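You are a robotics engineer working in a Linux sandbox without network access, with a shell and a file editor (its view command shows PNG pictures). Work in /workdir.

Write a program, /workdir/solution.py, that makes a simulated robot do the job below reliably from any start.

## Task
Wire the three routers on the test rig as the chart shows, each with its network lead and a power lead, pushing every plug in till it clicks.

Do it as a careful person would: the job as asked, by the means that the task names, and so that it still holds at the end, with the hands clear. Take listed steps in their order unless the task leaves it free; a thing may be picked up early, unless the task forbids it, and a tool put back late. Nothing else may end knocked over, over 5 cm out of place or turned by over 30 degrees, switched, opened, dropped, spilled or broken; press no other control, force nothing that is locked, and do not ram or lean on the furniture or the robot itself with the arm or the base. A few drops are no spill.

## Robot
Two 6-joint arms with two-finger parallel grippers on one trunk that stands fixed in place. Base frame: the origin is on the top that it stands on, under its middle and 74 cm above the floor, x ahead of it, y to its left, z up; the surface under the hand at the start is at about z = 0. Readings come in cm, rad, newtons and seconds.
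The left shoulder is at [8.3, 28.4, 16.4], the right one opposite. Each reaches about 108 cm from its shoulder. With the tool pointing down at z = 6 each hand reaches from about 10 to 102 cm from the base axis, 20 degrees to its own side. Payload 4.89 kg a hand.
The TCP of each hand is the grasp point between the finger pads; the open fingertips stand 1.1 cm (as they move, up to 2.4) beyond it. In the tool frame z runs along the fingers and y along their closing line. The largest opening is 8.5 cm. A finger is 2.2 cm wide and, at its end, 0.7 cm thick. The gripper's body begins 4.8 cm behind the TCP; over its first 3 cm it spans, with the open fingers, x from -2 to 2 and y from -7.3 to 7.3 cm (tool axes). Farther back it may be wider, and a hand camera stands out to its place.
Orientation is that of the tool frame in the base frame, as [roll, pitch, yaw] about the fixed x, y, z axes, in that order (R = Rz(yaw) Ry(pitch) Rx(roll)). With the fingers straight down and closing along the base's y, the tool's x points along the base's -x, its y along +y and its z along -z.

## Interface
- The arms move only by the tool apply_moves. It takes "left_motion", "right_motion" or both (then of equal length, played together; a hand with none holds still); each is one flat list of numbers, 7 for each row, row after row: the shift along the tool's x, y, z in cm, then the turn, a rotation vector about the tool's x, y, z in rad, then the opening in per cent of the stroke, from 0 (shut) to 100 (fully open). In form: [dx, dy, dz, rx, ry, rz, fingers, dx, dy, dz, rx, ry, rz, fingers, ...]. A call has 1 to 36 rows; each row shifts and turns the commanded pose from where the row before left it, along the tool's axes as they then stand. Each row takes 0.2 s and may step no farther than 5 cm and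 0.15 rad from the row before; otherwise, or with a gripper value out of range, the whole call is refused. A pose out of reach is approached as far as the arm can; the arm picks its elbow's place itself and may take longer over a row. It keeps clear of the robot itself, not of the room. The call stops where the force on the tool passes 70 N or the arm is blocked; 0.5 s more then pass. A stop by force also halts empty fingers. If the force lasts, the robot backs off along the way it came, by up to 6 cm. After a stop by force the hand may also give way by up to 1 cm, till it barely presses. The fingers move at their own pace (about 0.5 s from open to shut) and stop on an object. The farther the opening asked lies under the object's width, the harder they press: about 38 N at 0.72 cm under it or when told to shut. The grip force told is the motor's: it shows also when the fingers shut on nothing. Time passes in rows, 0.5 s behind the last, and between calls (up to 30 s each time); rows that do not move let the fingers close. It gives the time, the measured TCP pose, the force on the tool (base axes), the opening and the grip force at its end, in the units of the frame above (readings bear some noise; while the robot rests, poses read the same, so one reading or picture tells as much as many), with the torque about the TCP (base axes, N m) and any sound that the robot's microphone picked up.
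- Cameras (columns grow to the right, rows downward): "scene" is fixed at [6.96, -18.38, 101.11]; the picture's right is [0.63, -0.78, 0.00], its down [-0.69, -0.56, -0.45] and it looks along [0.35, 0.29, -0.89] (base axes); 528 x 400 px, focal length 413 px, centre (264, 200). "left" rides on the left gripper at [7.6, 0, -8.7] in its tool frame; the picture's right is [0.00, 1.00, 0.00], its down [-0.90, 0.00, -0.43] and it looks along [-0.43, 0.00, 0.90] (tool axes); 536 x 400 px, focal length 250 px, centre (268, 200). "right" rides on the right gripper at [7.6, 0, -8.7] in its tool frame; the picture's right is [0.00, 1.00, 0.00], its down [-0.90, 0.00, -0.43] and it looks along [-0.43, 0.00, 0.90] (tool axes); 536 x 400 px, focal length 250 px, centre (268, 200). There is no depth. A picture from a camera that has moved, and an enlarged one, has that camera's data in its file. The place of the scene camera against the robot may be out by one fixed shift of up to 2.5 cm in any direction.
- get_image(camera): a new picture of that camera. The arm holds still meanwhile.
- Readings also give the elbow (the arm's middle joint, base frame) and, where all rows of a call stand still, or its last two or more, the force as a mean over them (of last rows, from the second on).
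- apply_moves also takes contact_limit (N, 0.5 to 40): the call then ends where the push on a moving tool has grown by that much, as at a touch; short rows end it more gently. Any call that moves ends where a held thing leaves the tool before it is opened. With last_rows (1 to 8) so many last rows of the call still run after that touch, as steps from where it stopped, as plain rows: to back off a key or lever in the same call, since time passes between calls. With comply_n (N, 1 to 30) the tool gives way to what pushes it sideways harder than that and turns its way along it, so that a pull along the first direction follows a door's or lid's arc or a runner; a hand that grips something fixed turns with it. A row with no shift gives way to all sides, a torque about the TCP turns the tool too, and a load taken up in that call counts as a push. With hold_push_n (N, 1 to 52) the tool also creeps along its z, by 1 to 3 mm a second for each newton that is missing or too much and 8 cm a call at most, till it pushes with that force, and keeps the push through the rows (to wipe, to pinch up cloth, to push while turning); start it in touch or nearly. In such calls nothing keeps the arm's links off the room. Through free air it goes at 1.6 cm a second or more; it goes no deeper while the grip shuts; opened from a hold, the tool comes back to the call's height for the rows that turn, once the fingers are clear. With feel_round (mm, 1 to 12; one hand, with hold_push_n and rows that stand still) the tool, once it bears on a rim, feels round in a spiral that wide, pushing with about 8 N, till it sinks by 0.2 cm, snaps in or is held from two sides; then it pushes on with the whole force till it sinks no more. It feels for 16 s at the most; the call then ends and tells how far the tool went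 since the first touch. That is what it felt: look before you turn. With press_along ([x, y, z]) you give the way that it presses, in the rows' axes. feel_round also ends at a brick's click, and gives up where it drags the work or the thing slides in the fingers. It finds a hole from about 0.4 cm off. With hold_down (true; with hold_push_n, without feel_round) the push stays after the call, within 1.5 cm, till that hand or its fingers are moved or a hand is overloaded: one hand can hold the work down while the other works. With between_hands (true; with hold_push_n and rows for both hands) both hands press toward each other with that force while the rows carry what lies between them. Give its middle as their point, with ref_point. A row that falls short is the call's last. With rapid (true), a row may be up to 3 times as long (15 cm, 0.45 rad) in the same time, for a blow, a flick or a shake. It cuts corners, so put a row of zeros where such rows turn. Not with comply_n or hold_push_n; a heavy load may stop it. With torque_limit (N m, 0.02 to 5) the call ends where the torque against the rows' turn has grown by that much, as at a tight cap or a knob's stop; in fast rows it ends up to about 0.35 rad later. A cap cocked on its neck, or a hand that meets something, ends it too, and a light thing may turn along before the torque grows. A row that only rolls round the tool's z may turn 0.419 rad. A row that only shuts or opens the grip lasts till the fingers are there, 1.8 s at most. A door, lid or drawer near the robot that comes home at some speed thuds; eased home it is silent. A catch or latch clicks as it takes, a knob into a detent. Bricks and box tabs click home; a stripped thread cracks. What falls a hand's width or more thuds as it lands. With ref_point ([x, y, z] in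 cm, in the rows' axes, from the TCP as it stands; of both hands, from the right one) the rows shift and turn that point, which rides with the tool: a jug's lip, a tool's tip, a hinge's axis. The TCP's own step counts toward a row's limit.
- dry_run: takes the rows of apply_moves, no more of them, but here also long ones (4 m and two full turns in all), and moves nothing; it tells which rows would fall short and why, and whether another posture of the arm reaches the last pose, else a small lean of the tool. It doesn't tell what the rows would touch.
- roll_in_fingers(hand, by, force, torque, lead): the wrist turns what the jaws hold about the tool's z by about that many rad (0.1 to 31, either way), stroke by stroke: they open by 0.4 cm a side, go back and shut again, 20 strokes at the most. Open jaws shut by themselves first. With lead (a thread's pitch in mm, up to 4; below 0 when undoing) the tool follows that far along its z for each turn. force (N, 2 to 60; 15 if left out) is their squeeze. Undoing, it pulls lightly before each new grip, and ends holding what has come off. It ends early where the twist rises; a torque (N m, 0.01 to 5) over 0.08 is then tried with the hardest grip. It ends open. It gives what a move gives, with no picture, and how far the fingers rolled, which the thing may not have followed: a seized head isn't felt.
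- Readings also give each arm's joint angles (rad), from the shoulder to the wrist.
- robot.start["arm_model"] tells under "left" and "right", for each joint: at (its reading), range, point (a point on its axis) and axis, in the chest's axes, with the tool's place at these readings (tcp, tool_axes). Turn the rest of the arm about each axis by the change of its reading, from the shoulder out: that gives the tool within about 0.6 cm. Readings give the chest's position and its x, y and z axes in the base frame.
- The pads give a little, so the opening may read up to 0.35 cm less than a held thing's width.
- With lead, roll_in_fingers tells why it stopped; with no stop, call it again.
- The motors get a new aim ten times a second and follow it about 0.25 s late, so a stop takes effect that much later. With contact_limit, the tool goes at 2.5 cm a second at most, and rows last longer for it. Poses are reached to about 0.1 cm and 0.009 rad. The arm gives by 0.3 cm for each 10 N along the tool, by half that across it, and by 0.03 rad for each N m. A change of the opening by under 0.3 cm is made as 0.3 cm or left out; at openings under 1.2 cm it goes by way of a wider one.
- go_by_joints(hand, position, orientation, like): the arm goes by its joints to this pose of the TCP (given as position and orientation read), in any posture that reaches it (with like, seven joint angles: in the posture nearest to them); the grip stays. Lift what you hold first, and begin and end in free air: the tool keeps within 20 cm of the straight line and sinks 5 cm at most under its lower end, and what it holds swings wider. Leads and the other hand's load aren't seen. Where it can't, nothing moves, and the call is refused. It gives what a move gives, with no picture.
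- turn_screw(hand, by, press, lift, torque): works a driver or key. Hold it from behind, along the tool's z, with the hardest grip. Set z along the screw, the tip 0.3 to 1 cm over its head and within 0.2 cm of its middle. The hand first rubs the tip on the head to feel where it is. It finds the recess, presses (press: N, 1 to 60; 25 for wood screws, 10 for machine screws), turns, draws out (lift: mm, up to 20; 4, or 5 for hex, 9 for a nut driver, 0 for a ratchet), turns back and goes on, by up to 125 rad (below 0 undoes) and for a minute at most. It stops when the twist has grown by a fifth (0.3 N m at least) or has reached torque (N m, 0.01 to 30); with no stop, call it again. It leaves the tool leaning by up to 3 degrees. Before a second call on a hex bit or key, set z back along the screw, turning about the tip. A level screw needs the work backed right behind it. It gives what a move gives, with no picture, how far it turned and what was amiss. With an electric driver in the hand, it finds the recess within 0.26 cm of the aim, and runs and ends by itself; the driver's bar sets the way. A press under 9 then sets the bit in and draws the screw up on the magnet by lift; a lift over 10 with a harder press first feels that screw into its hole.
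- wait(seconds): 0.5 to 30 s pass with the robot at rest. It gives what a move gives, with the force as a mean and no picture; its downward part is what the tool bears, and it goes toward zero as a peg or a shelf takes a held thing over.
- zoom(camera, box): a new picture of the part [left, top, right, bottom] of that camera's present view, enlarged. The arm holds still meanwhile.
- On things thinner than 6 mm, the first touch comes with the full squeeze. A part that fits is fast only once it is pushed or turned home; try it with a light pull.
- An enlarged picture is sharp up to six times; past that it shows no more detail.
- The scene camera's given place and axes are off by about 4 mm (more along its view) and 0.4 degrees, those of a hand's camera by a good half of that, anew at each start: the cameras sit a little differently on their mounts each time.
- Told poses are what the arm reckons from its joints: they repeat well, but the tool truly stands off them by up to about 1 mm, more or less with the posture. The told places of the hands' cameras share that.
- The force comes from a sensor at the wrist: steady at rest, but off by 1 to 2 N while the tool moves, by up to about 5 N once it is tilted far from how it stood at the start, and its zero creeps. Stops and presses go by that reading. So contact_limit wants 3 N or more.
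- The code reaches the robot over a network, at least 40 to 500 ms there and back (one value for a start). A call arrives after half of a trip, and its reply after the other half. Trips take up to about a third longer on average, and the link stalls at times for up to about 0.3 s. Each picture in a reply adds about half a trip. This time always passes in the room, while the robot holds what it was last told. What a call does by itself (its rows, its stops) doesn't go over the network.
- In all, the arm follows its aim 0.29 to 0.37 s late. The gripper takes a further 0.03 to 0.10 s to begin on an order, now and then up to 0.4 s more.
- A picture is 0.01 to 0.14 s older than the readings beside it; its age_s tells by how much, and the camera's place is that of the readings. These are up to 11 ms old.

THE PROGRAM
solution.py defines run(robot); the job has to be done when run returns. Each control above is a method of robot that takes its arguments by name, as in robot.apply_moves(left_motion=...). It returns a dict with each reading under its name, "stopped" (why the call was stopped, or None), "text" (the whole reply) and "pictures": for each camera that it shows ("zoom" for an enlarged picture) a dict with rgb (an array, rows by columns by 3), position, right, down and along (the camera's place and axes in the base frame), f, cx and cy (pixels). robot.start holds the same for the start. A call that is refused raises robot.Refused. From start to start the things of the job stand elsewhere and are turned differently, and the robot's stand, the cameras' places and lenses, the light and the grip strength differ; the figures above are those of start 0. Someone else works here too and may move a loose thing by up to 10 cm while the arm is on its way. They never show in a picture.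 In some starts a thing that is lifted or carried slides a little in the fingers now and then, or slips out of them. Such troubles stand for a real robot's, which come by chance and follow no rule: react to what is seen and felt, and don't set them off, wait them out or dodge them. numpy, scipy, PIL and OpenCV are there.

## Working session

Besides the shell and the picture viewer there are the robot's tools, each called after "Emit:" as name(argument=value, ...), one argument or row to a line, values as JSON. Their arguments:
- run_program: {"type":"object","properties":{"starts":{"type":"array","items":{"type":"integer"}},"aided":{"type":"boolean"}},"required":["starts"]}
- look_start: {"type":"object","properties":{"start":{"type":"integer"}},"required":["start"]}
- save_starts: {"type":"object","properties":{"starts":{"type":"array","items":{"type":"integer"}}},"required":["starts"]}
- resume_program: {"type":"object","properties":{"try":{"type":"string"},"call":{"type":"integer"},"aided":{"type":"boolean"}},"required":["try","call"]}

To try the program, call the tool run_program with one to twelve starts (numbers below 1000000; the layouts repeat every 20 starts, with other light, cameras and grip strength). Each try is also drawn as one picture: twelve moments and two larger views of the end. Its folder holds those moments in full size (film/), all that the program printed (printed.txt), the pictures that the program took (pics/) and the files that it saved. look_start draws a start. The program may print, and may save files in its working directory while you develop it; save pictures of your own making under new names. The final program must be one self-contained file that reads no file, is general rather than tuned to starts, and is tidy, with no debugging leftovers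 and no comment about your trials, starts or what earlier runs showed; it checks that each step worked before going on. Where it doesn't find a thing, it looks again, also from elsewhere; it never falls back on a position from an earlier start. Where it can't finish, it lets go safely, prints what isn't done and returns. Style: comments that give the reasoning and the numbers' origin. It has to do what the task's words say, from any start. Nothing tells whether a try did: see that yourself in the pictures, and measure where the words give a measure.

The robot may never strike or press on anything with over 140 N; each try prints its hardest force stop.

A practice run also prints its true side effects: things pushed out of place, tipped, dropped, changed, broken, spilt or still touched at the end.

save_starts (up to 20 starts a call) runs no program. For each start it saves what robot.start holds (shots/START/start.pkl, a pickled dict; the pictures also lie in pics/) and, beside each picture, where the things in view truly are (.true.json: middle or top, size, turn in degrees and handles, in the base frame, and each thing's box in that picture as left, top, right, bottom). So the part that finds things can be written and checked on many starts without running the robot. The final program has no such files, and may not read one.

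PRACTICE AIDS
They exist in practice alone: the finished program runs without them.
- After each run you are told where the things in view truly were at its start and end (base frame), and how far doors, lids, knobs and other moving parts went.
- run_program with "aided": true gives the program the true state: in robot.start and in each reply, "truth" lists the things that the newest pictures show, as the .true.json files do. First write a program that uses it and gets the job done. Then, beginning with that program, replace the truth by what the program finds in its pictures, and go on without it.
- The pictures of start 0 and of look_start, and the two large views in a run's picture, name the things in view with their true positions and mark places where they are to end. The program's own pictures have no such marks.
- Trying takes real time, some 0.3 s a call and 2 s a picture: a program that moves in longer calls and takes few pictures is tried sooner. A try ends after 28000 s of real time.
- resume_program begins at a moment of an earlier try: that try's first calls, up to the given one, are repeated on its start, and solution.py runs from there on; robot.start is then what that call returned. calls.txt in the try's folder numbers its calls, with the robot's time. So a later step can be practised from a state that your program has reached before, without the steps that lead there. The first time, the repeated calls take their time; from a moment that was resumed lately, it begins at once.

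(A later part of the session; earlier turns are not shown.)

```bash
cd /workdir && cat src/b_leads.py
```

```text
# ---------------------------------------------------------------- finding plugs and cords
COLOURS = ("yellow", "green", "red", "black")
PLUG_HEIGHT, BODY_HALF_LENGTH, RELIEF_END, CORD_RADIUS = 1.2, 1.25, 2.35, 0.22
LYING_HEIGHT = BOARD_TOP + PLUG_HEIGHT / 2


def ring(x, half_width, half_height):
    around = np.arange(12) * np.pi / 6
    return np.column_stack([np.full(12, x), half_width * np.cos(around),
                            half_height * np.sin(around)])


def corners(xs, half_width, half_height):
    return np.array(list(itertools.product(xs, (-half_width, half_width),
                                           (-half_height, half_height))))


class Kind:
    """A plug's measures and the points that span its three parts, about its body's middle."""

    def __init__(self, width, tip, nose):
        self.width, self.tip, self.nose = width, tip, nose
        edge = 0.2      # radius of the body's edges
        ball = np.array([d for d in itertools.product((-1, 0, 1), repeat=3) if any(d)], float)
        ball *= edge / np.linalg.norm(ball, axis=1, keepdims=True)
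        core = corners((edge - BODY_HALF_LENGTH, BODY_HALF_LENGTH - edge), width / 2 - edge,
                       PLUG_HEIGHT / 2 - edge)
        self.body = (core[:, None] + ball).reshape(-1, 3)
        self.relief = np.vstack([ring(-BODY_HALF_LENGTH, 0.46, 0.46), ring(-RELIEF_END, 0.33, 0.33)])


NETWORK = Kind(1.5, 2.55, np.vstack([corners((1.25, 2.35), 0.585, 0.4),
                                     corners((2.55,), 0.585, 0.2)]))
POWER = Kind(1.2, 2.2, np.vstack([ring(1.25, 0.275, 0.275), ring(1.95, 0.275, 0.275),
                                  ring(2.12, 0.2, 0.2), ring(2.2, 0.08, 0.08)]))


def kind_of(colour):
    return POWER if colour == "black" else NETWORK


def likeness(view, rig, dimmest=0.35):
    """For each lead's colour, black plastic and wood: how much each pixel looks like it, 0 to 1.

    All is judged against the bare board and the pixel's surroundings, as light and colour
    cast vary. Surroundings count as at least dimmest times as vivid as the board.
    """
    rgb = blurred(view.rgb, 0.7)
    spots = grid(rig.world([-BOARD_DEPTH, -BOARD_HALF_LENGTH, BOARD_TOP]), *rig.axes.T[:2],
                 (96, 304), 0.25)
    bare = view.sample(spots, rgb)[view.shows(spots)]
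    wood = np.median(bare if len(bare) > 20 else rgb.reshape(-1, 3), axis=0)
    per_cm = view.f / (view.at[2] - BOARD_TOP)
    wide = np.ones((2 * int(1.7 * per_cm) + 1,) * 2, np.uint8)      # wider than any plug

    def vividness(c):
        return 3 * c.max(axis=-1) - 2 * c.min(axis=-1)

    def saturation(c):
        return 1 - c.min(axis=-1) / (c.max(axis=-1) + 1)

    margins = {"grey": (0.7 - saturation(rgb) / saturation(wood)) / 0.3,
               "wood": (rgb[..., 0] - rgb[..., 1]) / (rgb.max(axis=-1) + 15.0) / 0.2}
    # Black plastic is dim and, even where it glints, grey; wood in shadow keeps its colour.
    around = cv2.morphologyEx(blurred(vividness(rgb), 1.5), cv2.MORPH_CLOSE, wide)
    around = np.clip(around / vividness(wood), dimmest, 1.1) * vividness(wood)
    margins["black"] = (0.62 - vividness(rgb) / around) / 0.4
    for colour, gap in (("yellow", 0.12), ("green", 0.3), ("red", 0.22)):
        shown = tint(rgb, colour)       # gap: half of what a plug in glare has over wood
        around = np.maximum(cv2.morphologyEx(blurred(shown, 1.5), cv2.MORPH_OPEN, wide),
                            tint(wood, colour))
        gap = np.maximum(gap - 0.45 * (around - tint(wood, colour)), 0.11)  # the table is greenish
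        margins[colour] = (shown - around - gap) / gap
    maps = {name: np.clip(0.5 + m, 0, 1).astype(np.float32) for name, m in margins.items()}
    # Green blurred into wood passes for yellow, and any lead in deep shade for black.
    maps["yellow"] *= 1 - cv2.dilate(maps["green"], np.ones((5, 5), np.uint8))
    maps["black"] *= 1 - np.max([maps[c] for c in COLOURS[:3]], axis=0) * (saturation(rgb) > 0.45)
    # What is too broad to blur into the wood, as a thin cord does, can be told from shade.
    maps["black plastic"] = maps["black"] * np.maximum(maps["grey"], np.clip(2 * margins["black"] - 1, 0, 1))
    return maps


def outline(view, points):
    return cv2.convexHull(np.round(16 * (view.project(points) - 0.5)).astype(np.int32))


def paint(image, hull, value):
    cv2.fillConvexPoly(image, hull, value, shift=4)


def seated_pose(rig, name):
    return rig * Pose(np.array([-BODY_HALF_LENGTH, SOCKETS[name], SOCKET_HEIGHT]))


def beyond_board(rig, points):
    """How far points lie beyond the board's edge; below zero on the board."""
    x, y, _ = rig.local(points).T
    return np.maximum(-x - BOARD_DEPTH, np.abs(y) - BOARD_HALF_LENGTH)


def lying_height(rig, at):
    return LYING_HEIGHT if beyond_board(rig, at) < 0 else PLUG_HEIGHT / 2


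class Plan:
    """The board and the table round it from above, as one map for each colour of lead."""
    STEP, SHAPE, CORNER = 0.15, (253, 774), np.array([-38.0, -58.0, LYING_HEIGHT - 0.1])

    def __init__(self, views, rig, fixtures):
        """fixtures: sets of points whose hulls are to be left out, as they are no loose leads."""
        self.rig, self.eyes = rig, [view.at for view in views]
        points = grid(rig.world(self.CORNER), *rig.axes.T[:2], self.SHAPE, self.STEP)
        sums = {name: np.zeros(self.SHAPE) for name in (*COLOURS, "black plastic", "wood")}
        weights = np.full(self.SHAPE, 1e-9)
        for view in views:
            loose = np.ones(view.rgb.shape[:2], np.float32)
            for fixture in fixtures:
                paint(loose, outline(view, fixture), 0)
            weight = view.shows(points) * (40 / np.linalg.norm(points - view.at, axis=-1)) ** 12
            maps = likeness(view, rig)
            for name in sums:
                sums[name] += weight * view.sample(points, maps[name] * loose)
            weights += weight
        before_boxes = rig.local(points)[..., 0] < -0.5
        self.maps = {c: (sums[c] / weights * before_boxes).astype(np.float32) for c in COLOURS}
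        self.black_plastic = (sums["black plastic"] / weights * before_boxes).astype(np.float32)
        self.wood = (sums["wood"] / weights).astype(np.float32)

    def read(self, image, points):
        """A map's values at points given in the base frame."""
        cells = ((self.rig.local(points) - self.CORNER) / self.STEP).astype(np.float32)
        flat = cells.reshape(-1, cells.shape[-2], 3)
        return cv2.remap(image, flat[..., 1], flat[..., 0], cv2.INTER_LINEAR).reshape(cells.shape[:-1])

    def board(self):
        """Where the board lies in the rig's supposed frame, by its front and side edges."""
        front = [(-BOARD_DEPTH, y, 0, 1, 0, 0) for y in np.linspace(-30, 30, 21)]
        sides = [(x, side * BOARD_HALF_LENGTH, 0, 0, -side, 0)
                 for x in np.linspace(-22, -12, 8) for side in (-1, 1)]
        edge, inward = np.hsplit(np.array(front + sides), 2)
        # Wide gaps draw the fit in from afar, narrow ones make it sharp.
        gaps = np.array([0.15, 0.3, 0.6, 1.5, 3, 6, 10])[:, None, None] * inward

        def pose(x):
            return Pose(np.r_[x[:2], 0.0], x[2])

        def contrast(x):
            inside, outside = self.read(self.wood, (self.rig * pose(x)).world([edge + gaps, edge - gaps]))
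            return (inside - outside).mean()

        return pose(climb(contrast, np.zeros(3), np.diag([3.0, 3.0, 0.08]), halvings=5)[0])

    def clutter(self, points):
        return self.read(np.max(list(self.maps.values()), axis=0), points)

    def crowding(self, spared=None):
        """A map of how near leads lie, leaving out the one along the spared points."""
        image = np.max(list(self.maps.values()), axis=0)
        if spared is not None:
            cells = (self.rig.local(spared) - self.CORNER)[:, 1::-1] / self.STEP
            for part, width in ((cells, 1.0), (cells[:3], 2.4)):    # the cord, its plug
                cv2.polylines(image, [np.round(part).astype(np.int32)], False, 0, int(width / self.STEP))
        return blurred(image, 1.1 / self.STEP)

    def at_height(self, plug, height):
        """The pose at another height that shows in the same place on the maps."""
        eye = min(self.eyes, key=lambda at: distance(at, plug.at))
        return Pose(eye + (plug.at - eye) * (height - eye[2]) / (plug.at[2] - eye[2]), plug.yaw)

    def plugs(self, colour):
        """(score, pose) of what looks like a loose plug of this colour, the best first."""
        image, half = self.maps[colour], kind_of(colour).width / 2
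        # Two black cords and the shade between them are as broad as a plug.
        bodies = 0.4 * image + 0.6 * self.black_plastic if colour == "black" else image

        def patch(xs, ys):
            return np.array([(x, y, 0) for x in xs for y in ys], float)

        along, both = np.linspace(-1, 1, 5), np.array([-1, 1])
        nose_end = 2.6 if colour == "black" else 1.8    # a barrel may look black itself
        parts = [(1.0, patch(along, np.linspace(0.2 - half, half - 0.2, 4))),       # body
                 (0.4, patch((-1.5, -1.9, -2.3, -2.8, -3.3), (0,))),                # relief, cord
                 (-0.5, patch(along, both * (half + 0.45))),                        # beside it
                 (-0.2, patch((1.8, 2.2, -2.1, -2.6), both * (half + 0.05))),       # shoulders
                 (-0.4, patch(nose_end + np.array([0, 0.4, 0.8]), (-0.15, 0.15)))]  # no cord ahead
        thick = blurred(image, 0.45 / self.STEP)
        peaks = ((thick > 0.5) & (thick == cv2.dilate(thick, np.ones((5, 5), np.uint8)))
                 & (blurred(image, 1.6 / self.STEP) < 0.6))
        yaws = np.arange(72) * np.pi / 36
        turns = np.array([turned(yaw) for yaw in yaws])
        offsets = patch(np.arange(-0.9, 1, 0.15), np.arange(-0.9, 1, 0.15))
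        found = []
        for cell in np.argwhere(peaks):
            middles = self.rig.world(self.CORNER + self.STEP * np.r_[cell, 0]) + offsets
            means = [self.read(image if k else bodies,
                               middles[:, None, None] + points @ turns.transpose(0, 2, 1)).mean(axis=-1)
                     for k, (_, points) in enumerate(parts)]
            score = sum(w * m for (w, _), m in zip(parts, means)) - 2 * np.maximum(0.75 - means[0], 0)
            i, j = np.unravel_index(score.argmax(), score.shape)
            found.append((float(score[i, j]), self.at_height(Pose(middles[i], wrapped(yaws[j])),
                                                             lying_height(self.rig, middles[i]))))
        kept = []
        for score, pose in sorted(found, key=lambda item: -item[0]):
            if score > 0.55 and all(np.linalg.norm(pose.at - p.at) > 1.1 and
                                    np.linalg.norm(p.local(pose.at) / [2.4, 0.9, 9]) > 1
                                    for _, p in kept):
                kept.append((score, pose))
        return kept

    def trace(self, colour, plug, length):
        """The cord behind a plug: points 0.7 cm apart, and how plainly each one shows.

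        Many paths are grown at once and the best kept; a cord cannot bend sharply, which
        carries a path straight over a crossing.
        """
        step, bends = 0.7, np.linspace(-0.3, 0.3, 9)
        # Only what is thin counts, and a faint cord as much as a plain one.
        image = cv2.morphologyEx(blurred(self.maps[colour], 0.1 / self.STEP), cv2.MORPH_TOPHAT,
                                 cv2.getStructuringElement(cv2.MORPH_ELLIPSE, (9, 9)))
        image = 0.75 * np.minimum(image / 0.15, 1) + 0.25 * image
        paths = self.at_height(plug, self.CORNER[2]).world([[[-RELIEF_END, y, 0]] for y in (-0.2, 0, 0.2)])
        yaws, scores = np.full(3, plug.yaw + np.pi), np.zeros(3)
        for _ in range(int(length / step)):
            yaw = yaws[:, None] + bends
            way = step * np.stack([np.cos(yaw), np.sin(yaw), 0 * yaw], axis=-1)
            ends = paths[:, -1:] + way
            shown = (self.read(image, ends) + self.read(image, ends - way / 2)) / 2
            score = scores[:, None] + shown - 2 * np.maximum(0.5 - shown, 0) - 4 * bends ** 2
            order = np.argsort(-score, axis=None)
            state = np.column_stack([ends[..., :2].reshape(-1, 2) / 0.25, yaw.ravel() / 0.12])
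            order = order[np.sort(np.unique(np.round(state[order]), axis=0, return_index=True)[1])]
            parent, bend = np.unravel_index(order[:200], score.shape)
            paths = np.concatenate([paths[parent], ends[parent, bend][:, None]], axis=1)
            yaws, scores = yaw[parent, bend], score[parent, bend]
        return paths[0], self.read(image, paths[:1])[0]


class Silhouette:
    """How well a plug in some pose would fit one close picture, by its colour and its edges."""

    def __init__(self, view, rig, colour, near, dimmest=0.35):
        self.view, self.kind = view, kind_of(colour)
        distance = (near.at - view.at) @ view.axes[:, 2]
        self.pixel = distance / view.f
        rows, columns = np.indices(view.rgb.shape[:2])
        rays = np.dstack([(columns + 0.5 - view.centre[0]) / view.f,
                          (rows + 0.5 - view.centre[1]) / view.f, np.ones(rows.shape)])
        self.shown = view.shows(view.at + distance * rays @ view.axes.T).astype(np.float32)
        plastic = likeness(view, rig, dimmest)["black plastic" if colour == "black" else colour]
        self.plastic = (2 * plastic - 1) * self.shown
        sigma = 0.05 / self.pixel
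        soft = blurred(np.sqrt(view.rgb), sigma)
        # Scaled so that a sharp edge reads as its step in brightness.
        self.slopes = [2.5 * sigma * np.gradient(soft, axis=axis) for axis in (1, 0)]

    def parts(self, pose):
        """The outlines of nose, body and relief, and a picture with 1, 2 and 3 on them."""
        hulls = [outline(self.view, pose.world(part))
                 for part in (self.kind.nose, self.kind.body, self.kind.relief)]
        labels = np.zeros(self.plastic.shape, np.uint8)
        for label, hull in enumerate(hulls, 1):
            paint(labels, hull, label)
        return hulls, labels

    def edges(self, hull, labels, hidden_by):
        """Length of this outline that lies on edges of the picture, less the length that does not."""
        loop = np.vstack([hull[:, 0], hull[:1, 0]]) / 16.0
        sides = np.diff(loop, axis=0)
        reach = np.r_[0, np.cumsum(np.hypot(*sides.T))]
        stations = (np.arange(60) + 0.5) * reach[-1] / 60
        side = np.searchsorted(reach, stations) - 1
        along = sides[side] / np.hypot(*sides[side].T)[:, None]
        points = loop[side] + along * (stations - reach[side])[:, None]
        outward = along[:, ::-1] * [1, -1]
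        outside = (points + 3 * outward).astype(np.float32)[None]
        free = ~np.isin(cv2.remap(labels, outside, None, cv2.INTER_NEAREST)[0], hidden_by)
        free &= cv2.remap(self.shown, outside, None, cv2.INTER_NEAREST)[0] > 0
        at = points.astype(np.float32)[None]
        step = np.abs(sum(cv2.remap(slope, at, None, cv2.INTER_LINEAR)[0] * outward[:, [k]]
                          for k, slope in enumerate(self.slopes))).max(axis=1)
        return (step / (step + 2.0) - 0.2)[free].sum() * self.pixel * reach[-1] / 60

    def score(self, pose):
        hulls, labels = self.parts(pose)
        plastic = cv2.compare(labels, 1, cv2.CMP_GT)
        area = cv2.mean(self.plastic, plastic)[0] * cv2.countNonZero(plastic) * self.pixel ** 2
        return 0.6 * area + sum(self.edges(hull, labels, hidden_by)
                                for hull, hidden_by in zip(hulls, ((2, 3), (3,), (2,))))

    def share(self, pose):
        """The share of the plastic in view that has the right colour."""
        plastic = self.parts(pose)[1] > 1
        return 0.5 + 0.5 * self.plastic[plastic].sum() / (self.shown[plastic].sum() + 1)


def climb(score, start, steps, halvings=3):
    """The nearest maximum of score, by trying each step both ways and halving them."""
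    best, top = np.array(start, float), score(start)
    for scale in 0.5 ** np.arange(halvings + 1):
        moved = True
        while moved:
            moved = False
            for step in (*steps, *(-np.array(steps))):
                tried = best + scale * np.array(step)
                value = score(tried)
                if value > top + 1e-4:
                    best, top, moved = tried, value, True
    return best, top


def beyond_noise(value, noise):
    return value if abs(value) > noise else 0.0


def lying_pose(silhouettes, guess):
    """A loose plug's pose, and how well it fits.

    It mostly lies flat, but another cord may prop it up, or its own twist it onto an edge.
    """
    sight = guess.local(silhouettes[0].view.at)
    steps = [*np.diag([0.3, 0.2, 0.3, 0.12, 0.12, 0.2]), [*(0.4 * sight / sight[2]), 0, 0, 0]]

    def pose(x):
        at = guess.world(x[:3]) + 0.6 * abs(np.sin(x[5])) * UP       # higher, when on an edge
        return Pose(at, guess.yaw + x[3], guess.pitch + x[4], x[5])

    def score(x):
        return sum(s.score(pose(x)) for s in silhouettes) - np.abs(x) @ [0, 0, 0.15, 0, 0.4, 0.8]

    # Edges guide only from near by, so each start is the best of a coarse net.
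    net = list(itertools.product(np.arange(-0.9, 1, 0.15), np.arange(-0.3, 0.4, 0.15)))
    tries = [climb(score, max(([x, y, 0, 0, 0, roll] for x, y in net), key=score), steps)
             for roll in (0, -0.45, 0.45)]
    best, top = max(tries, key=lambda item: item[1])
    best[4:] = [beyond_noise(tilt, 0.09) for tilt in best[4:]]      # none is seen more finely
    return pose(best), top


def held_pose(silhouette, expected, tip_ahead=None):
    """A held plug's pose in the hand's frame.

    The pads keep it in line sideways. The picture tells little along the line of sight, so
    there the plug is taken to have slid lengthwise, unless a touch has told how far ahead its
    tip is.
    """
    hand = silhouette.view.hand_pose
    sight = expected.local(hand.local(silhouette.view.at))
    tip = [silhouette.kind.tip, 0, 0]

    def pose(x):
        return Pose(expected.world(x[:3]), 0.0, expected.pitch + x[3])

    def score(x):
        doubt = 0.05 * abs(x[0]) + 1.5 * abs(x[2]) + 1.2 * abs(x[3])
        if tip_ahead is not None:
            doubt += 4 * abs(expected.local(pose(x).world(tip))[0] - tip_ahead)
        return silhouette.score(hand * pose(x)) - doubt

    steps = [[0.3, 0, 0, 0], [0, 0.15, 0, 0], [0, 0, 0.25, 0], [0, 0, 0, 0.15],
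             [*(0.3 * sight / sight[2]), 0], [0, 0, -0.15 * tip[0], 0.15]]
    tries = [climb(score, max(([x, 0, 0, pitch] for x in np.arange(-1.5, 1.1, 0.1)), key=score), steps)
             for pitch in (0, -0.2, 0.2, -0.45, 0.45)]
    best = max(tries, key=lambda item: item[1])[0]
    log("   raw held", best)
    best[3] = beyond_noise(best[3] - 0.03, 0.045)   # a level plug reads 0.03, give or take 0.04
    return pose(best)
```

```bash
cd /workdir && sed -n 1,420p src/d_job.py
```

```text
# ---------------------------------------------------------------- the job
# Leads nearest the boxes go first, so that no plug has to come out from under a finished loop.
# The loop to the black router would hang right across the last lead, so it is closed after it.
ORDER = ["white WAN", "switch 1", "switch 2", "switch 3", "black WAN", "cream WAN",
         "white 12V", "supply A", "supply B", "cream 12V", "supply C", "black 12V"]
PATIENCE, MOST_TRIES = 6, 18      # an end waits for the others after so many tries
CHECK_GAP = 4.3         # between tip and box, where the held plug shows against the board
CARRY_HEIGHT = 9.0      # of a held plug: above the plugs that are in, and their cords
GRIP_BEHIND = 0.45      # behind the body's middle, so the fingers stay off the box at the end
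GRIP_DEPTH = 0.75       # only the fingers' thin ends fit between the plugs in the switch
WRIST = 27.0            # above the TCP; it is the wrist that cannot come close to an arm's base
LEANS = (0.0, 0.1, 0.2, 0.3, 0.45, 0.6)
TOUCH = 4.0             # the moving force sensor is off by 2 N
SNAG = 6.0              # a plug that is home comes out again at about 8 N
CLICK, HARDEST = 17.0, 20.0     # a straight plug clicks by the first; the rig slides past the second
GIVE = 0.03             # of the arm, in cm for each newton
NOT_SEEN = 3.2          # as unlikely as a plug that has jumped right across the board
ENTERED = 0.22          # a tip that meets the box reads 0.15 deep, as the pads give


class Unfinished(Exception):
    """The job cannot go on."""


@dataclass(eq=False)
class End:
    """One end of a lead, named by the socket it is meant for."""
    socket: str
    colour: str
    cord: float
    other: "End" = None
    seen: Pose = None       # where its plug lay when last seen
    found: bool = False     # did it show in the latest survey?
    stirred: bool = False   # has its lead been handled since then?
    traced: bool = False    # has its cord been followed from each of its plugs to the other?
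    plugged: bool = False
    tries: int = 0
    balks: int = 0          # times running that its plug was not found or could not be taken
    jams: int = 0           # times that it was brought to its socket and did not go in
    shifts: int = 0         # times that it was moved for another plug's sake

    @property
    def kind(self):
        return kind_of(self.colour)

    def loop_depth(self):
        """How far out from the boxes the finished lead will hang, taken as half an ellipse."""
        span = SOCKETS[self.socket] - SOCKETS[self.other.socket]
        return BODY_HALF_LENGTH + RELIEF_END + np.sqrt(2 * (self.cord / np.pi) ** 2 - span ** 2 / 4)


def grip_on(plug, lean, follow=0.0, shallower=0.0):
    """The hand's pose that holds this plug; it follows the plug's roll by the given share.

    Leaning fingers stay higher, for their low corner. On a plug that stands on an edge they go
    lower, so that the pads square it up instead of sliding off.
    """
    depth = (max(GRIP_DEPTH + 0.4 * abs(plug.roll) - shallower, 0.55)
             - max(0.0, FINGER_HALF_WIDTH * np.sin(lean) - 0.25))
    tips = Pose(np.array([-GRIP_BEHIND, 0.0, PLUG_HEIGHT / 2 - depth]), 0.0, lean)
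    return Pose(plug.at, plug.yaw, plug.pitch, follow * plug.roll) * tips * Pose(FINGER_TIP * UP)


class Job:
    def __init__(self, robot):
        self.left, self.right = self.hands = Hand(robot, "left"), Hand(robot, "right")
        self.active = self.left
        self.rig = self.plan = None
        self.doubts = []        # places where a close look did not bear out a plug
        self.poor_pinches = []  # places where a cord could not be towed
        self.crossed = None     # two black plugs found to be in each other's sockets
        self.tugged = False     # has a cord caught since the seated plugs were last inspected?
        ends = {}
        for colour, cord, *sockets in CHART:
            first, second = (End(socket, colour, cord) for socket in sockets)
            first.other, second.other = second, first
            ends.update({first.socket: first, second.socket: second})
        self.ends = [ends[socket] for socket in ORDER]

    # ------------------------------------------------------------ getting ready
    def other(self, hand):
        return self.right if hand is self.left else self.left

    def take(self, hand):
        """Clear the way for this hand."""
        self.other(hand).park()
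        self.active = hand
        return hand

    def find_rig(self):
        views = []
        for hand, x, y in ((self.left, 31, 8), (self.right, 31, -14), (self.left, 38, 28),
                           (self.right, 38, -32), (self.left, 22, 0), (self.right, 45, -5)):
            self.take(hand).travel(Pose(np.array([x, y, 26.0]), 0.0, 0.45))
            views.append(hand.look())
            self.rig, routers = rough_rig(views)
            if routers == 3 or (routers == 2 and len(views) >= 4):
                return
        raise Unfinished("the rig was not found")

    def calibrate(self, hand):
        """Find how the camera really sits on the hand, from the sockets seen from six sides."""
        self.take(hand)
        for along in (4.0 + 4.0 * hand.sign, 14.0, -4.0):
            views = []
            for yaw, lean, back, above in ((0, 0.65, 10, 9), (0.75, 0.3, 8, 8), (0, 0, 3, 8),
                                           (-0.75, 0.3, 8, 8), (0, 0.35, 9, 9), (0, 0, 9, 7.5)):
                at = np.array([0, along, SOCKET_HEIGHT + above]) - back * heading(yaw)
                hand.move(self.rig * Pose(at, yaw, lean))
                views.append(hand.look())
            rig = self.rig
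            for names, reach in ((NETWORK_SOCKETS, 1.2), (NETWORK_SOCKETS, 0.6), (SOCKETS, 0.3)):
                rig, mount, agreeing = fit_rig(views, rig, names, reach, hand.mount)
            log(hand.side, agreeing, rig.at, np.degrees(rig.yaw), mount[:3], mount[3:] * 1000)
            if agreeing >= 28:
                self.rig, hand.mount = rig, mount
                return
        raise Unfinished("the sockets could not be made out")

    def get_ready(self):
        for hand in self.hands:
            hand.move(hand.pose.raised(hand.parked.at[2]))
        self.left.park()
        self.find_rig()
        for hand in self.hands[::-1]:
            self.calibrate(hand)

    # ------------------------------------------------------------ keeping track of the plugs
    def look_down(self, variant):
        """Each hand looks down on its half of the board; variants look from elsewhere."""
        back, aside, height = ((8, 19, 28), (12, 27, 30), (5, 15, 24))[variant % 3]
        views = []
        for hand in (self.active, self.other(self.active)):
            hand.opening = STROKE
            hand.travel(self.rig * Pose(np.array([-back, hand.sign * aside, height]), 0.0, -0.25))
            views.append(hand.look())
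        fixtures = [seated_pose(self.rig, end.socket).world(corners((-1.6, 1.6), 1.0, 0.9))
                    for end in self.ends if end.plugged]
        fixtures += [hand.base + np.vstack([ring(z, 10.5, 10.5) for z in (0, 15)])[:, ::-1]
                     for hand in self.hands]
        self.plan = Plan(views, self.rig, fixtures)

    def map_board(self, variant=0):
        """Map the board, and find the rig again if it has been moved."""
        for _ in range(3):
            self.look_down(variant)
            board = self.plan.board()
            log("board", board.at, board.yaw * 100)
            if np.linalg.norm(board.at) < 0.7 and abs(board.yaw) < 0.02:
                break
            self.rig = self.rig * board
            for end in self.ends:
                end.stirred, end.traced = True, False

    def survey(self, variant):
        """Find the loose plugs."""
        self.map_board(variant)
        for colour in COLOURS:
            self.identify([end for end in self.ends if end.colour == colour and not end.plugged])

    def joined(self, colour, cord, plugs):
        """For each two plugs: 1 if a cord leads from each to the other, 0.5 if only one way."""
        links = np.zeros((len(plugs), len(plugs)))
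        for i, plug in enumerate(plugs):
            path, _ = self.plan.trace(colour, plug, cord + 1.5)
            for j, other in enumerate(plugs):
                last = self.plan.at_height(other, path[0, 2]).local(path[-10:])
                arrives = np.hypot(last[:, 0] + RELIEF_END + 1, last[:, 1]).min() < 0.8
                links[i, j] = i != j and arrives and last[-1, 0] > last[0, 0] + 3
        return (links + links.T) / 2

    def unlikeliness(self, end, plug, score):
        """How much speaks against this being the end's plug; a plain plug scores 1.3."""
        if not self.within_cord(end, plug.at, end.cord + RELIEF_END + 1.0):
            return 10.0
        amiss = 4 * (1.2 - score) + 2 * sum(distance(plug.at, at) < 1.5 for at in self.doubts)
        if end.seen is None:    # of like leads, the one nearest the boxes is begun first
            turn = min(ORDER.index(end.socket), ORDER.index(end.other.socket))
            return amiss + 0.004 * (turn - len(ORDER) / 2) * self.rig.local(plug.at)[0]
        shift, swing = distance(plug.at, end.seen.at), abs(wrapped(plug.yaw - end.seen.yaw))
        if end.traced and shift < 0.8 and swing < 0.25:     # it lies just as it did
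            return amiss - 2
        # One plug that has moved far is likelier than two that have moved a little.
        return amiss + (0.25 if end.stirred else 0.7) * (np.log1p(shift / 0.5) + 0.5 * swing)

    def identify(self, ends):
        """Share the plugs that show among the loose ends of one colour, in the likeliest way."""
        if not ends:
            return
        found = self.plan.plugs(ends[0].colour)[:len(ends) + 2]
        seated = [end.other for end in ends if end.other.plugged]
        plugs = [seated_pose(self.rig, end.socket) for end in seated] + [plug for _, plug in found]
        # Each end takes a slot: a seated one its own, a loose one a plug or one for "not seen".
        slots = len(seated) + max(len(found) + 2, len(ends))
        choices = np.array([(*range(len(seated)), *choice) for choice in
                            itertools.permutations(range(len(seated), slots), len(ends))])
        totals = np.zeros(len(choices))
        for end, taken in zip(ends, choices.T[len(seated):]):
            cost = np.full(slots, NOT_SEEN)
            cost[len(seated):len(plugs)] = [self.unlikeliness(end, plug, score) for score, plug in found]
            totals += cost[taken]
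        links = np.zeros((slots, slots))
        if ends[0].colour == "black":       # the only colour with several leads
            links[:len(plugs), :len(plugs)] = self.joined("black", ends[0].cord, plugs)
        for (first, a), (second, b) in itertools.combinations(zip(seated + ends, choices.T), 2):
            # Cords that come to run side by side mislead the tracing. So a lead that has been
            # traced once is from then on known chiefly by where its plugs lay.
            trust = 0.5 if first.traced or second.traced else 4.0
            totals += (-trust if first.other is second else trust) * links[a, b]
        chosen = dict(zip(seated + ends, choices[totals.argmin()]))
        for end in ends:
            end.found = chosen[end] < len(plugs)
            if end.found:
                end.seen, end.stirred = plugs[chosen[end]], False
            if links[chosen[end], chosen[end.other]] == 1:
                end.traced = end.other.traced = True
        for end in ends:    # the plug farther left goes to the socket farther left
            other = end.other
            if end.found and other in ends and other.found and (
                    (SOCKETS[end.socket] - SOCKETS[other.socket])
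                    * (self.rig.local(end.seen.at) - self.rig.local(other.seen.at))[1] < 0):
                end.seen, other.seen = other.seen, end.seen

    # ------------------------------------------------------------ choosing places and grips
    def before_socket(self, end, held, gap):
        """The hand's pose that sets the held plug's tip this far before its socket."""
        at = np.array([-gap - end.kind.tip, SOCKETS[end.socket], SOCKET_HEIGHT])
        return self.rig * Pose(at) * held.inverse()

    def way(self, start, goal):
        """Out from under the boxes' fronts, then up, over and down.

        It goes forward before it goes sideways, as an arm cannot pass close by its own base.
        """
        back = max(0.0, self.rig.local(start.at)[0] + 5.0)
        clear = start.shifted(0.3 * UP - back * self.rig.axes[:, 0])
        height = CARRY_HEIGHT + FINGER_TIP
        up, over = clear.raised(height), goal.raised(height)
        at = np.array([max(up.at[0], over.at[0]), 0.7 * up.at[1] + 0.3 * over.at[1], height])
        return [clear, up, Pose(at, (up.yaw + over.yaw) / 2, (up.pitch + over.pitch) / 2), over, goal]

    def shortfall(self, hand, points):
        """By how much a hand lacks easy reach: it needs 24 cm from its base, 31 from the other."""
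        own, other = (distance(points[..., :2], h.base[:2]) for h in (hand, self.other(hand)))
        return np.maximum(np.maximum(25.5 - own, 32.0 - other), 0)

    def anchor(self, end):
        """Where the cord leaves this end's plug once that is home."""
        return seated_pose(self.rig, end.socket).world([-RELIEF_END, 0, 0])

    def within_cord(self, end, points, length):
        """Which points a piece of cord this long reaches from the other end, if that is in."""
        return (distance(points, self.anchor(end.other)) < length) | (not end.other.plugged)

    def spot_costs(self, end, points, yaws, crowding):
        """How poor these places are for this end's plug to lie and be picked up from."""
        covered = np.mean([self.plan.read(crowding, (points + x * heading(yaws))[None])[0]
                           for x in (-1.5, 0, 1.5)], axis=0)
        socket = socket_at(self.rig, end.socket)
        out_of_reach = np.min([self.shortfall(hand, points) + 0.5 * self.shortfall(hand, socket)
                               for hand in self.hands], axis=0)
        cramped = np.maximum(self.rig.local(points)[:, 0] + 8.0, beyond_board(self.rig, points) + 2.0)
        return 12 * covered + 0.5 * out_of_reach + 0.5 * np.maximum(cramped, 0)

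    def choose(self, end, leans, route):
        """A hand, the plug's pose and the least lean that take it along a route; or None.

        Leaning takes the wrist away from the arm's base. A plug that points at the robot can be
        approached by turning the wrist either way.
        """
        yaw = wrapped(end.seen.yaw)
        yaws = [yaw] + [yaw - 2 * np.pi * np.sign(yaw)] * int(abs(yaw) > 2.0)
        leftward = end.seen.at[1] + socket_at(self.rig, end.socket)[1] > 0
        for hand in self.hands if leftward else self.hands[::-1]:
            for lean, yaw in itertools.product(leans, yaws):
                plug = Pose(end.seen.at, yaw, end.seen.pitch)
                grip = grip_on(plug, lean)
                if self.shortfall(hand, grip.world(WRIST * UP)) > 5:
                    continue
                # The close look may put the plug a little nearer to the base.
                nearer = grip.shifted(0.7 * unit(hand.base - grip.at))
                if self.take(hand).reaches(grip.raised(TRAVEL_HEIGHT), nearer,
                                           *route(grip, grip.inverse() * plug)):
                    return hand, plug, lean
        return None

    # ------------------------------------------------------------ moving a plug
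    def look_closely(self, hand, end, plug, lean):
        """The plug's exact pose, from one side and from above it; None if it is not there."""
        hover = grip_on(plug, lean).shifted(7.0 * UP).raised(11.0)
        side = plug.axes[:, 1] * np.sign(plug.axes[:, 1] @ (plug.at - hand.base))
        if self.rig.local(plug.at + 9.0 * side)[0] > 2.0:     # the chart stands behind the boxes
            side = 0.6 * side
        silhouettes = []
        for pose in (hover.shifted(9.0 * side).raised(TRAVEL_HEIGHT), hover):
            if not hand.move(hand.pose.raised(pose.at[2]), pose) and pose is hover:
                hand.unwind()
                return None
            silhouettes.insert(0, Silhouette(hand.look(plug.at, 2.5), self.rig, end.colour, plug))
        closer, score = lying_pose(silhouettes, plug)
        _, reversed_score = lying_pose(silhouettes, Pose(plug.at, plug.yaw + np.pi))
        share = min(silhouette.share(closer) for silhouette in silhouettes)
        log("close", end.socket, hand.side, lean, plug.at, plug.yaw, "->", closer.at, closer.yaw, closer.pitch, "roll", closer.roll, "score", score, reversed_score, share)
        # A plug scores 10 or more, and less back to front; two cords side by side 6 either way.
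        return closer if share > 0.5 and score - reversed_score > (-0.3 if score > 8.5 else 1.0) else None

    def grip(self, hand, end, plug, grip):
        """Come down on a plug and shut the fingers. Returns its pose in the hand, or None."""
        end.stirred = end.other.stirred = True
        if hand.move(grip.shifted(2.0 * UP), contact_limit=TOUCH):
            if hand.move(grip.shifted(0.5 * UP), shift=0.4, contact_limit=TOUCH):
                hand.move(grip, shift=0.25, contact_limit=TOUCH)
        log("down", hand.pose.at - grip.at, hand.force, hand.stopped)
        if distance(hand.pose.at, grip.at) < 0.3:
            hand.open_to(0.0)
            log("grip", hand.width, hand.force)
            if self.holds(hand, end):
                held = hand.pose.inverse() * plug
                return Pose(held.at * [1, 0, 1], 0.0, held.pitch)
        self.let_go(hand, max(hand.width, end.kind.width) + 0.6)
        return None

    def pick(self, hand, end, plug, lean):
        """Look closely, then grip. Returns the plug's pose in the hand, or None."""
        hand.opening = end.kind.width + 1.1
        closer = end.seen = self.look_closely(hand, end, plug, lean)
        if closer is None:
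            self.doubts.append(plug.at)
            end.balks = 1
            return None
        # In the switch, a plug that did not go in may have been held up by a finger on its neighbour.
        shallower = 0.22 * (end.jams % 3) * ("switch" in end.socket)
        # The plug's slope or roll may take the wrist out of reach; the hand then leans otherwise.
        grips = (grip_on(closer, lean + more, follow, shallower)
                 for follow in (0.4, 0.2, 0.0) for more in (0.0, 0.12, -0.12, 0.24, 0.36))
        grip = next((g for g in grips if hand.reaches(g.shifted(2.0 * UP), g)), None)
        log("chosen", grip and grip.pitch, grip and grip.roll)
        held = grip and self.grip(hand, end, closer, grip)
        # With something in the fingers' way, another look would not help.
        end.balks = 0 if held else end.balks + 2
        if held:    # off the board, whose push would otherwise be taken for a snag as it ends
            hand.move(hand.pose.shifted(0.3 * UP))
        return held

    @staticmethod
    def let_go(hand, opening):
        hand.open_to(min(opening, STROKE))
        hand.move(hand.pose.raised(TRAVEL_HEIGHT - 4), contact_limit=SNAG)

    @staticmethod
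    def holds(hand, end):
        return abs(hand.width - end.kind.width) < 0.17

    def carry(self, hand, end, held, goal):
        """Take the held plug to a pose. If its cord catches, put it back and return False."""
        start = hand.pose
        if hand.move(*self.way(start, goal), contact_limit=SNAG):
            return True
        self.tugged = True
        log("CARRY ended", hand.stopped, hand.width, hand.force, self.rig.local(hand.pose.at), hand.pose.yaw)
        if self.holds(hand, end) and distance(hand.pose.at[:2], goal.at[:2]) > 1.0:
            end.balks += 1
            hand.move(start.raised(hand.pose.at[2]), contact_limit=SNAG)
        self.set_down(hand, end, held)
        return False

    def lay_down(self, hand, end, held, wanted=None, insistence=0.05):
        """Set the held plug on a free part of the board: as wanted, or else before its socket."""
        wanted = wanted or self.rig * Pose(np.array([-10.0, SOCKETS[end.socket], LYING_HEIGHT]))
        spots = grid(self.rig.world([-22.5, -36.0, LYING_HEIGHT]), *self.rig.axes.T[:2],
                     (29, 145), 0.5).reshape(-1, 3)
        points = np.repeat(spots, 3, axis=0)
        yaws = np.tile(np.linspace(wanted.yaw, hand.pose.yaw, 3), len(spots))
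        wrists = points + WRIST * np.sin(held.pitch) * heading(yaws)
        costs = (self.spot_costs(end, points, yaws, self.plan.crowding())
                 + insistence * (distance(points, wanted.at) + 5 * np.abs(yaws - wanted.yaw))
                 + self.shortfall(hand, wrists) + 100 * ~self.within_cord(end, points, end.cord - 2.0))
        for _ in range(10):
            best = costs.argmin()
            goal = (Pose(points[best], yaws[best]) * held.inverse()).shifted(1.0 * UP)
            if hand.reaches(*self.way(hand.pose, goal)):
                log("lay down at", self.rig.local(points[best]), yaws[best], costs.min())
                if not self.carry(hand, end, held, goal):
                    return
                break
            costs[(distance(points, points[best]) < 4) & (yaws == yaws[best])] += 10
        self.set_down(hand, end, held)

    def set_down(self, hand, end, held):
        """Lower the plug where it is, till it touches, and only then let go."""
        if self.holds(hand, end):
            plug = hand.pose * held
            drop = plug.at[2] - lying_height(self.rig, plug.at) + 0.1
            hand.move(hand.pose.shifted(-drop * UP), shift=0.3, contact_limit=TOUCH)
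        end.seen = hand.pose * held
        self.let_go(hand, end.kind.width + 1.0)

    # ------------------------------------------------------------ making room beforehand
    def pull_needed(self, end):
        """How far a plug must be drawn after its lead till a slightly leaning hand reaches it."""
        pulls = np.arange(0.0, 25.0, 0.5)
        along = unit(end.other.seen.at - end.seen.at)
        lack = np.min([self.shortfall(hand, end.seen.at + np.outer(pulls + wrist, along))
                       for hand in self.hands for wrist in (0.0, 6.0)], axis=0)
        return pulls[lack.argmin()]

    def hauls(self, first):
        """A plug too near an arm's base is drawn out by the other plug, while that is loose."""
        if first.other.plugged or not (first.found and first.other.found):
            return
        # Plugging the first end in may draw the second along by itself; the bend takes 3 cm.
        drawn = distance(self.anchor(first), first.other.seen.at) - first.cord - RELIEF_END + 3.0
        length = first.cord + 2 * RELIEF_END
        for stuck, pull in ((first, self.pull_needed(first)),
                            (first.other, self.pull_needed(first.other) - max(drawn, 0.0))):
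            handle = stuck.other
            at = stuck.seen.at + (length + pull) * unit(handle.seen.at - stuck.seen.at)
            at = self.rig.world(np.clip(self.rig.local(at), [-22.5, -36.0, LYING_HEIGHT],
```

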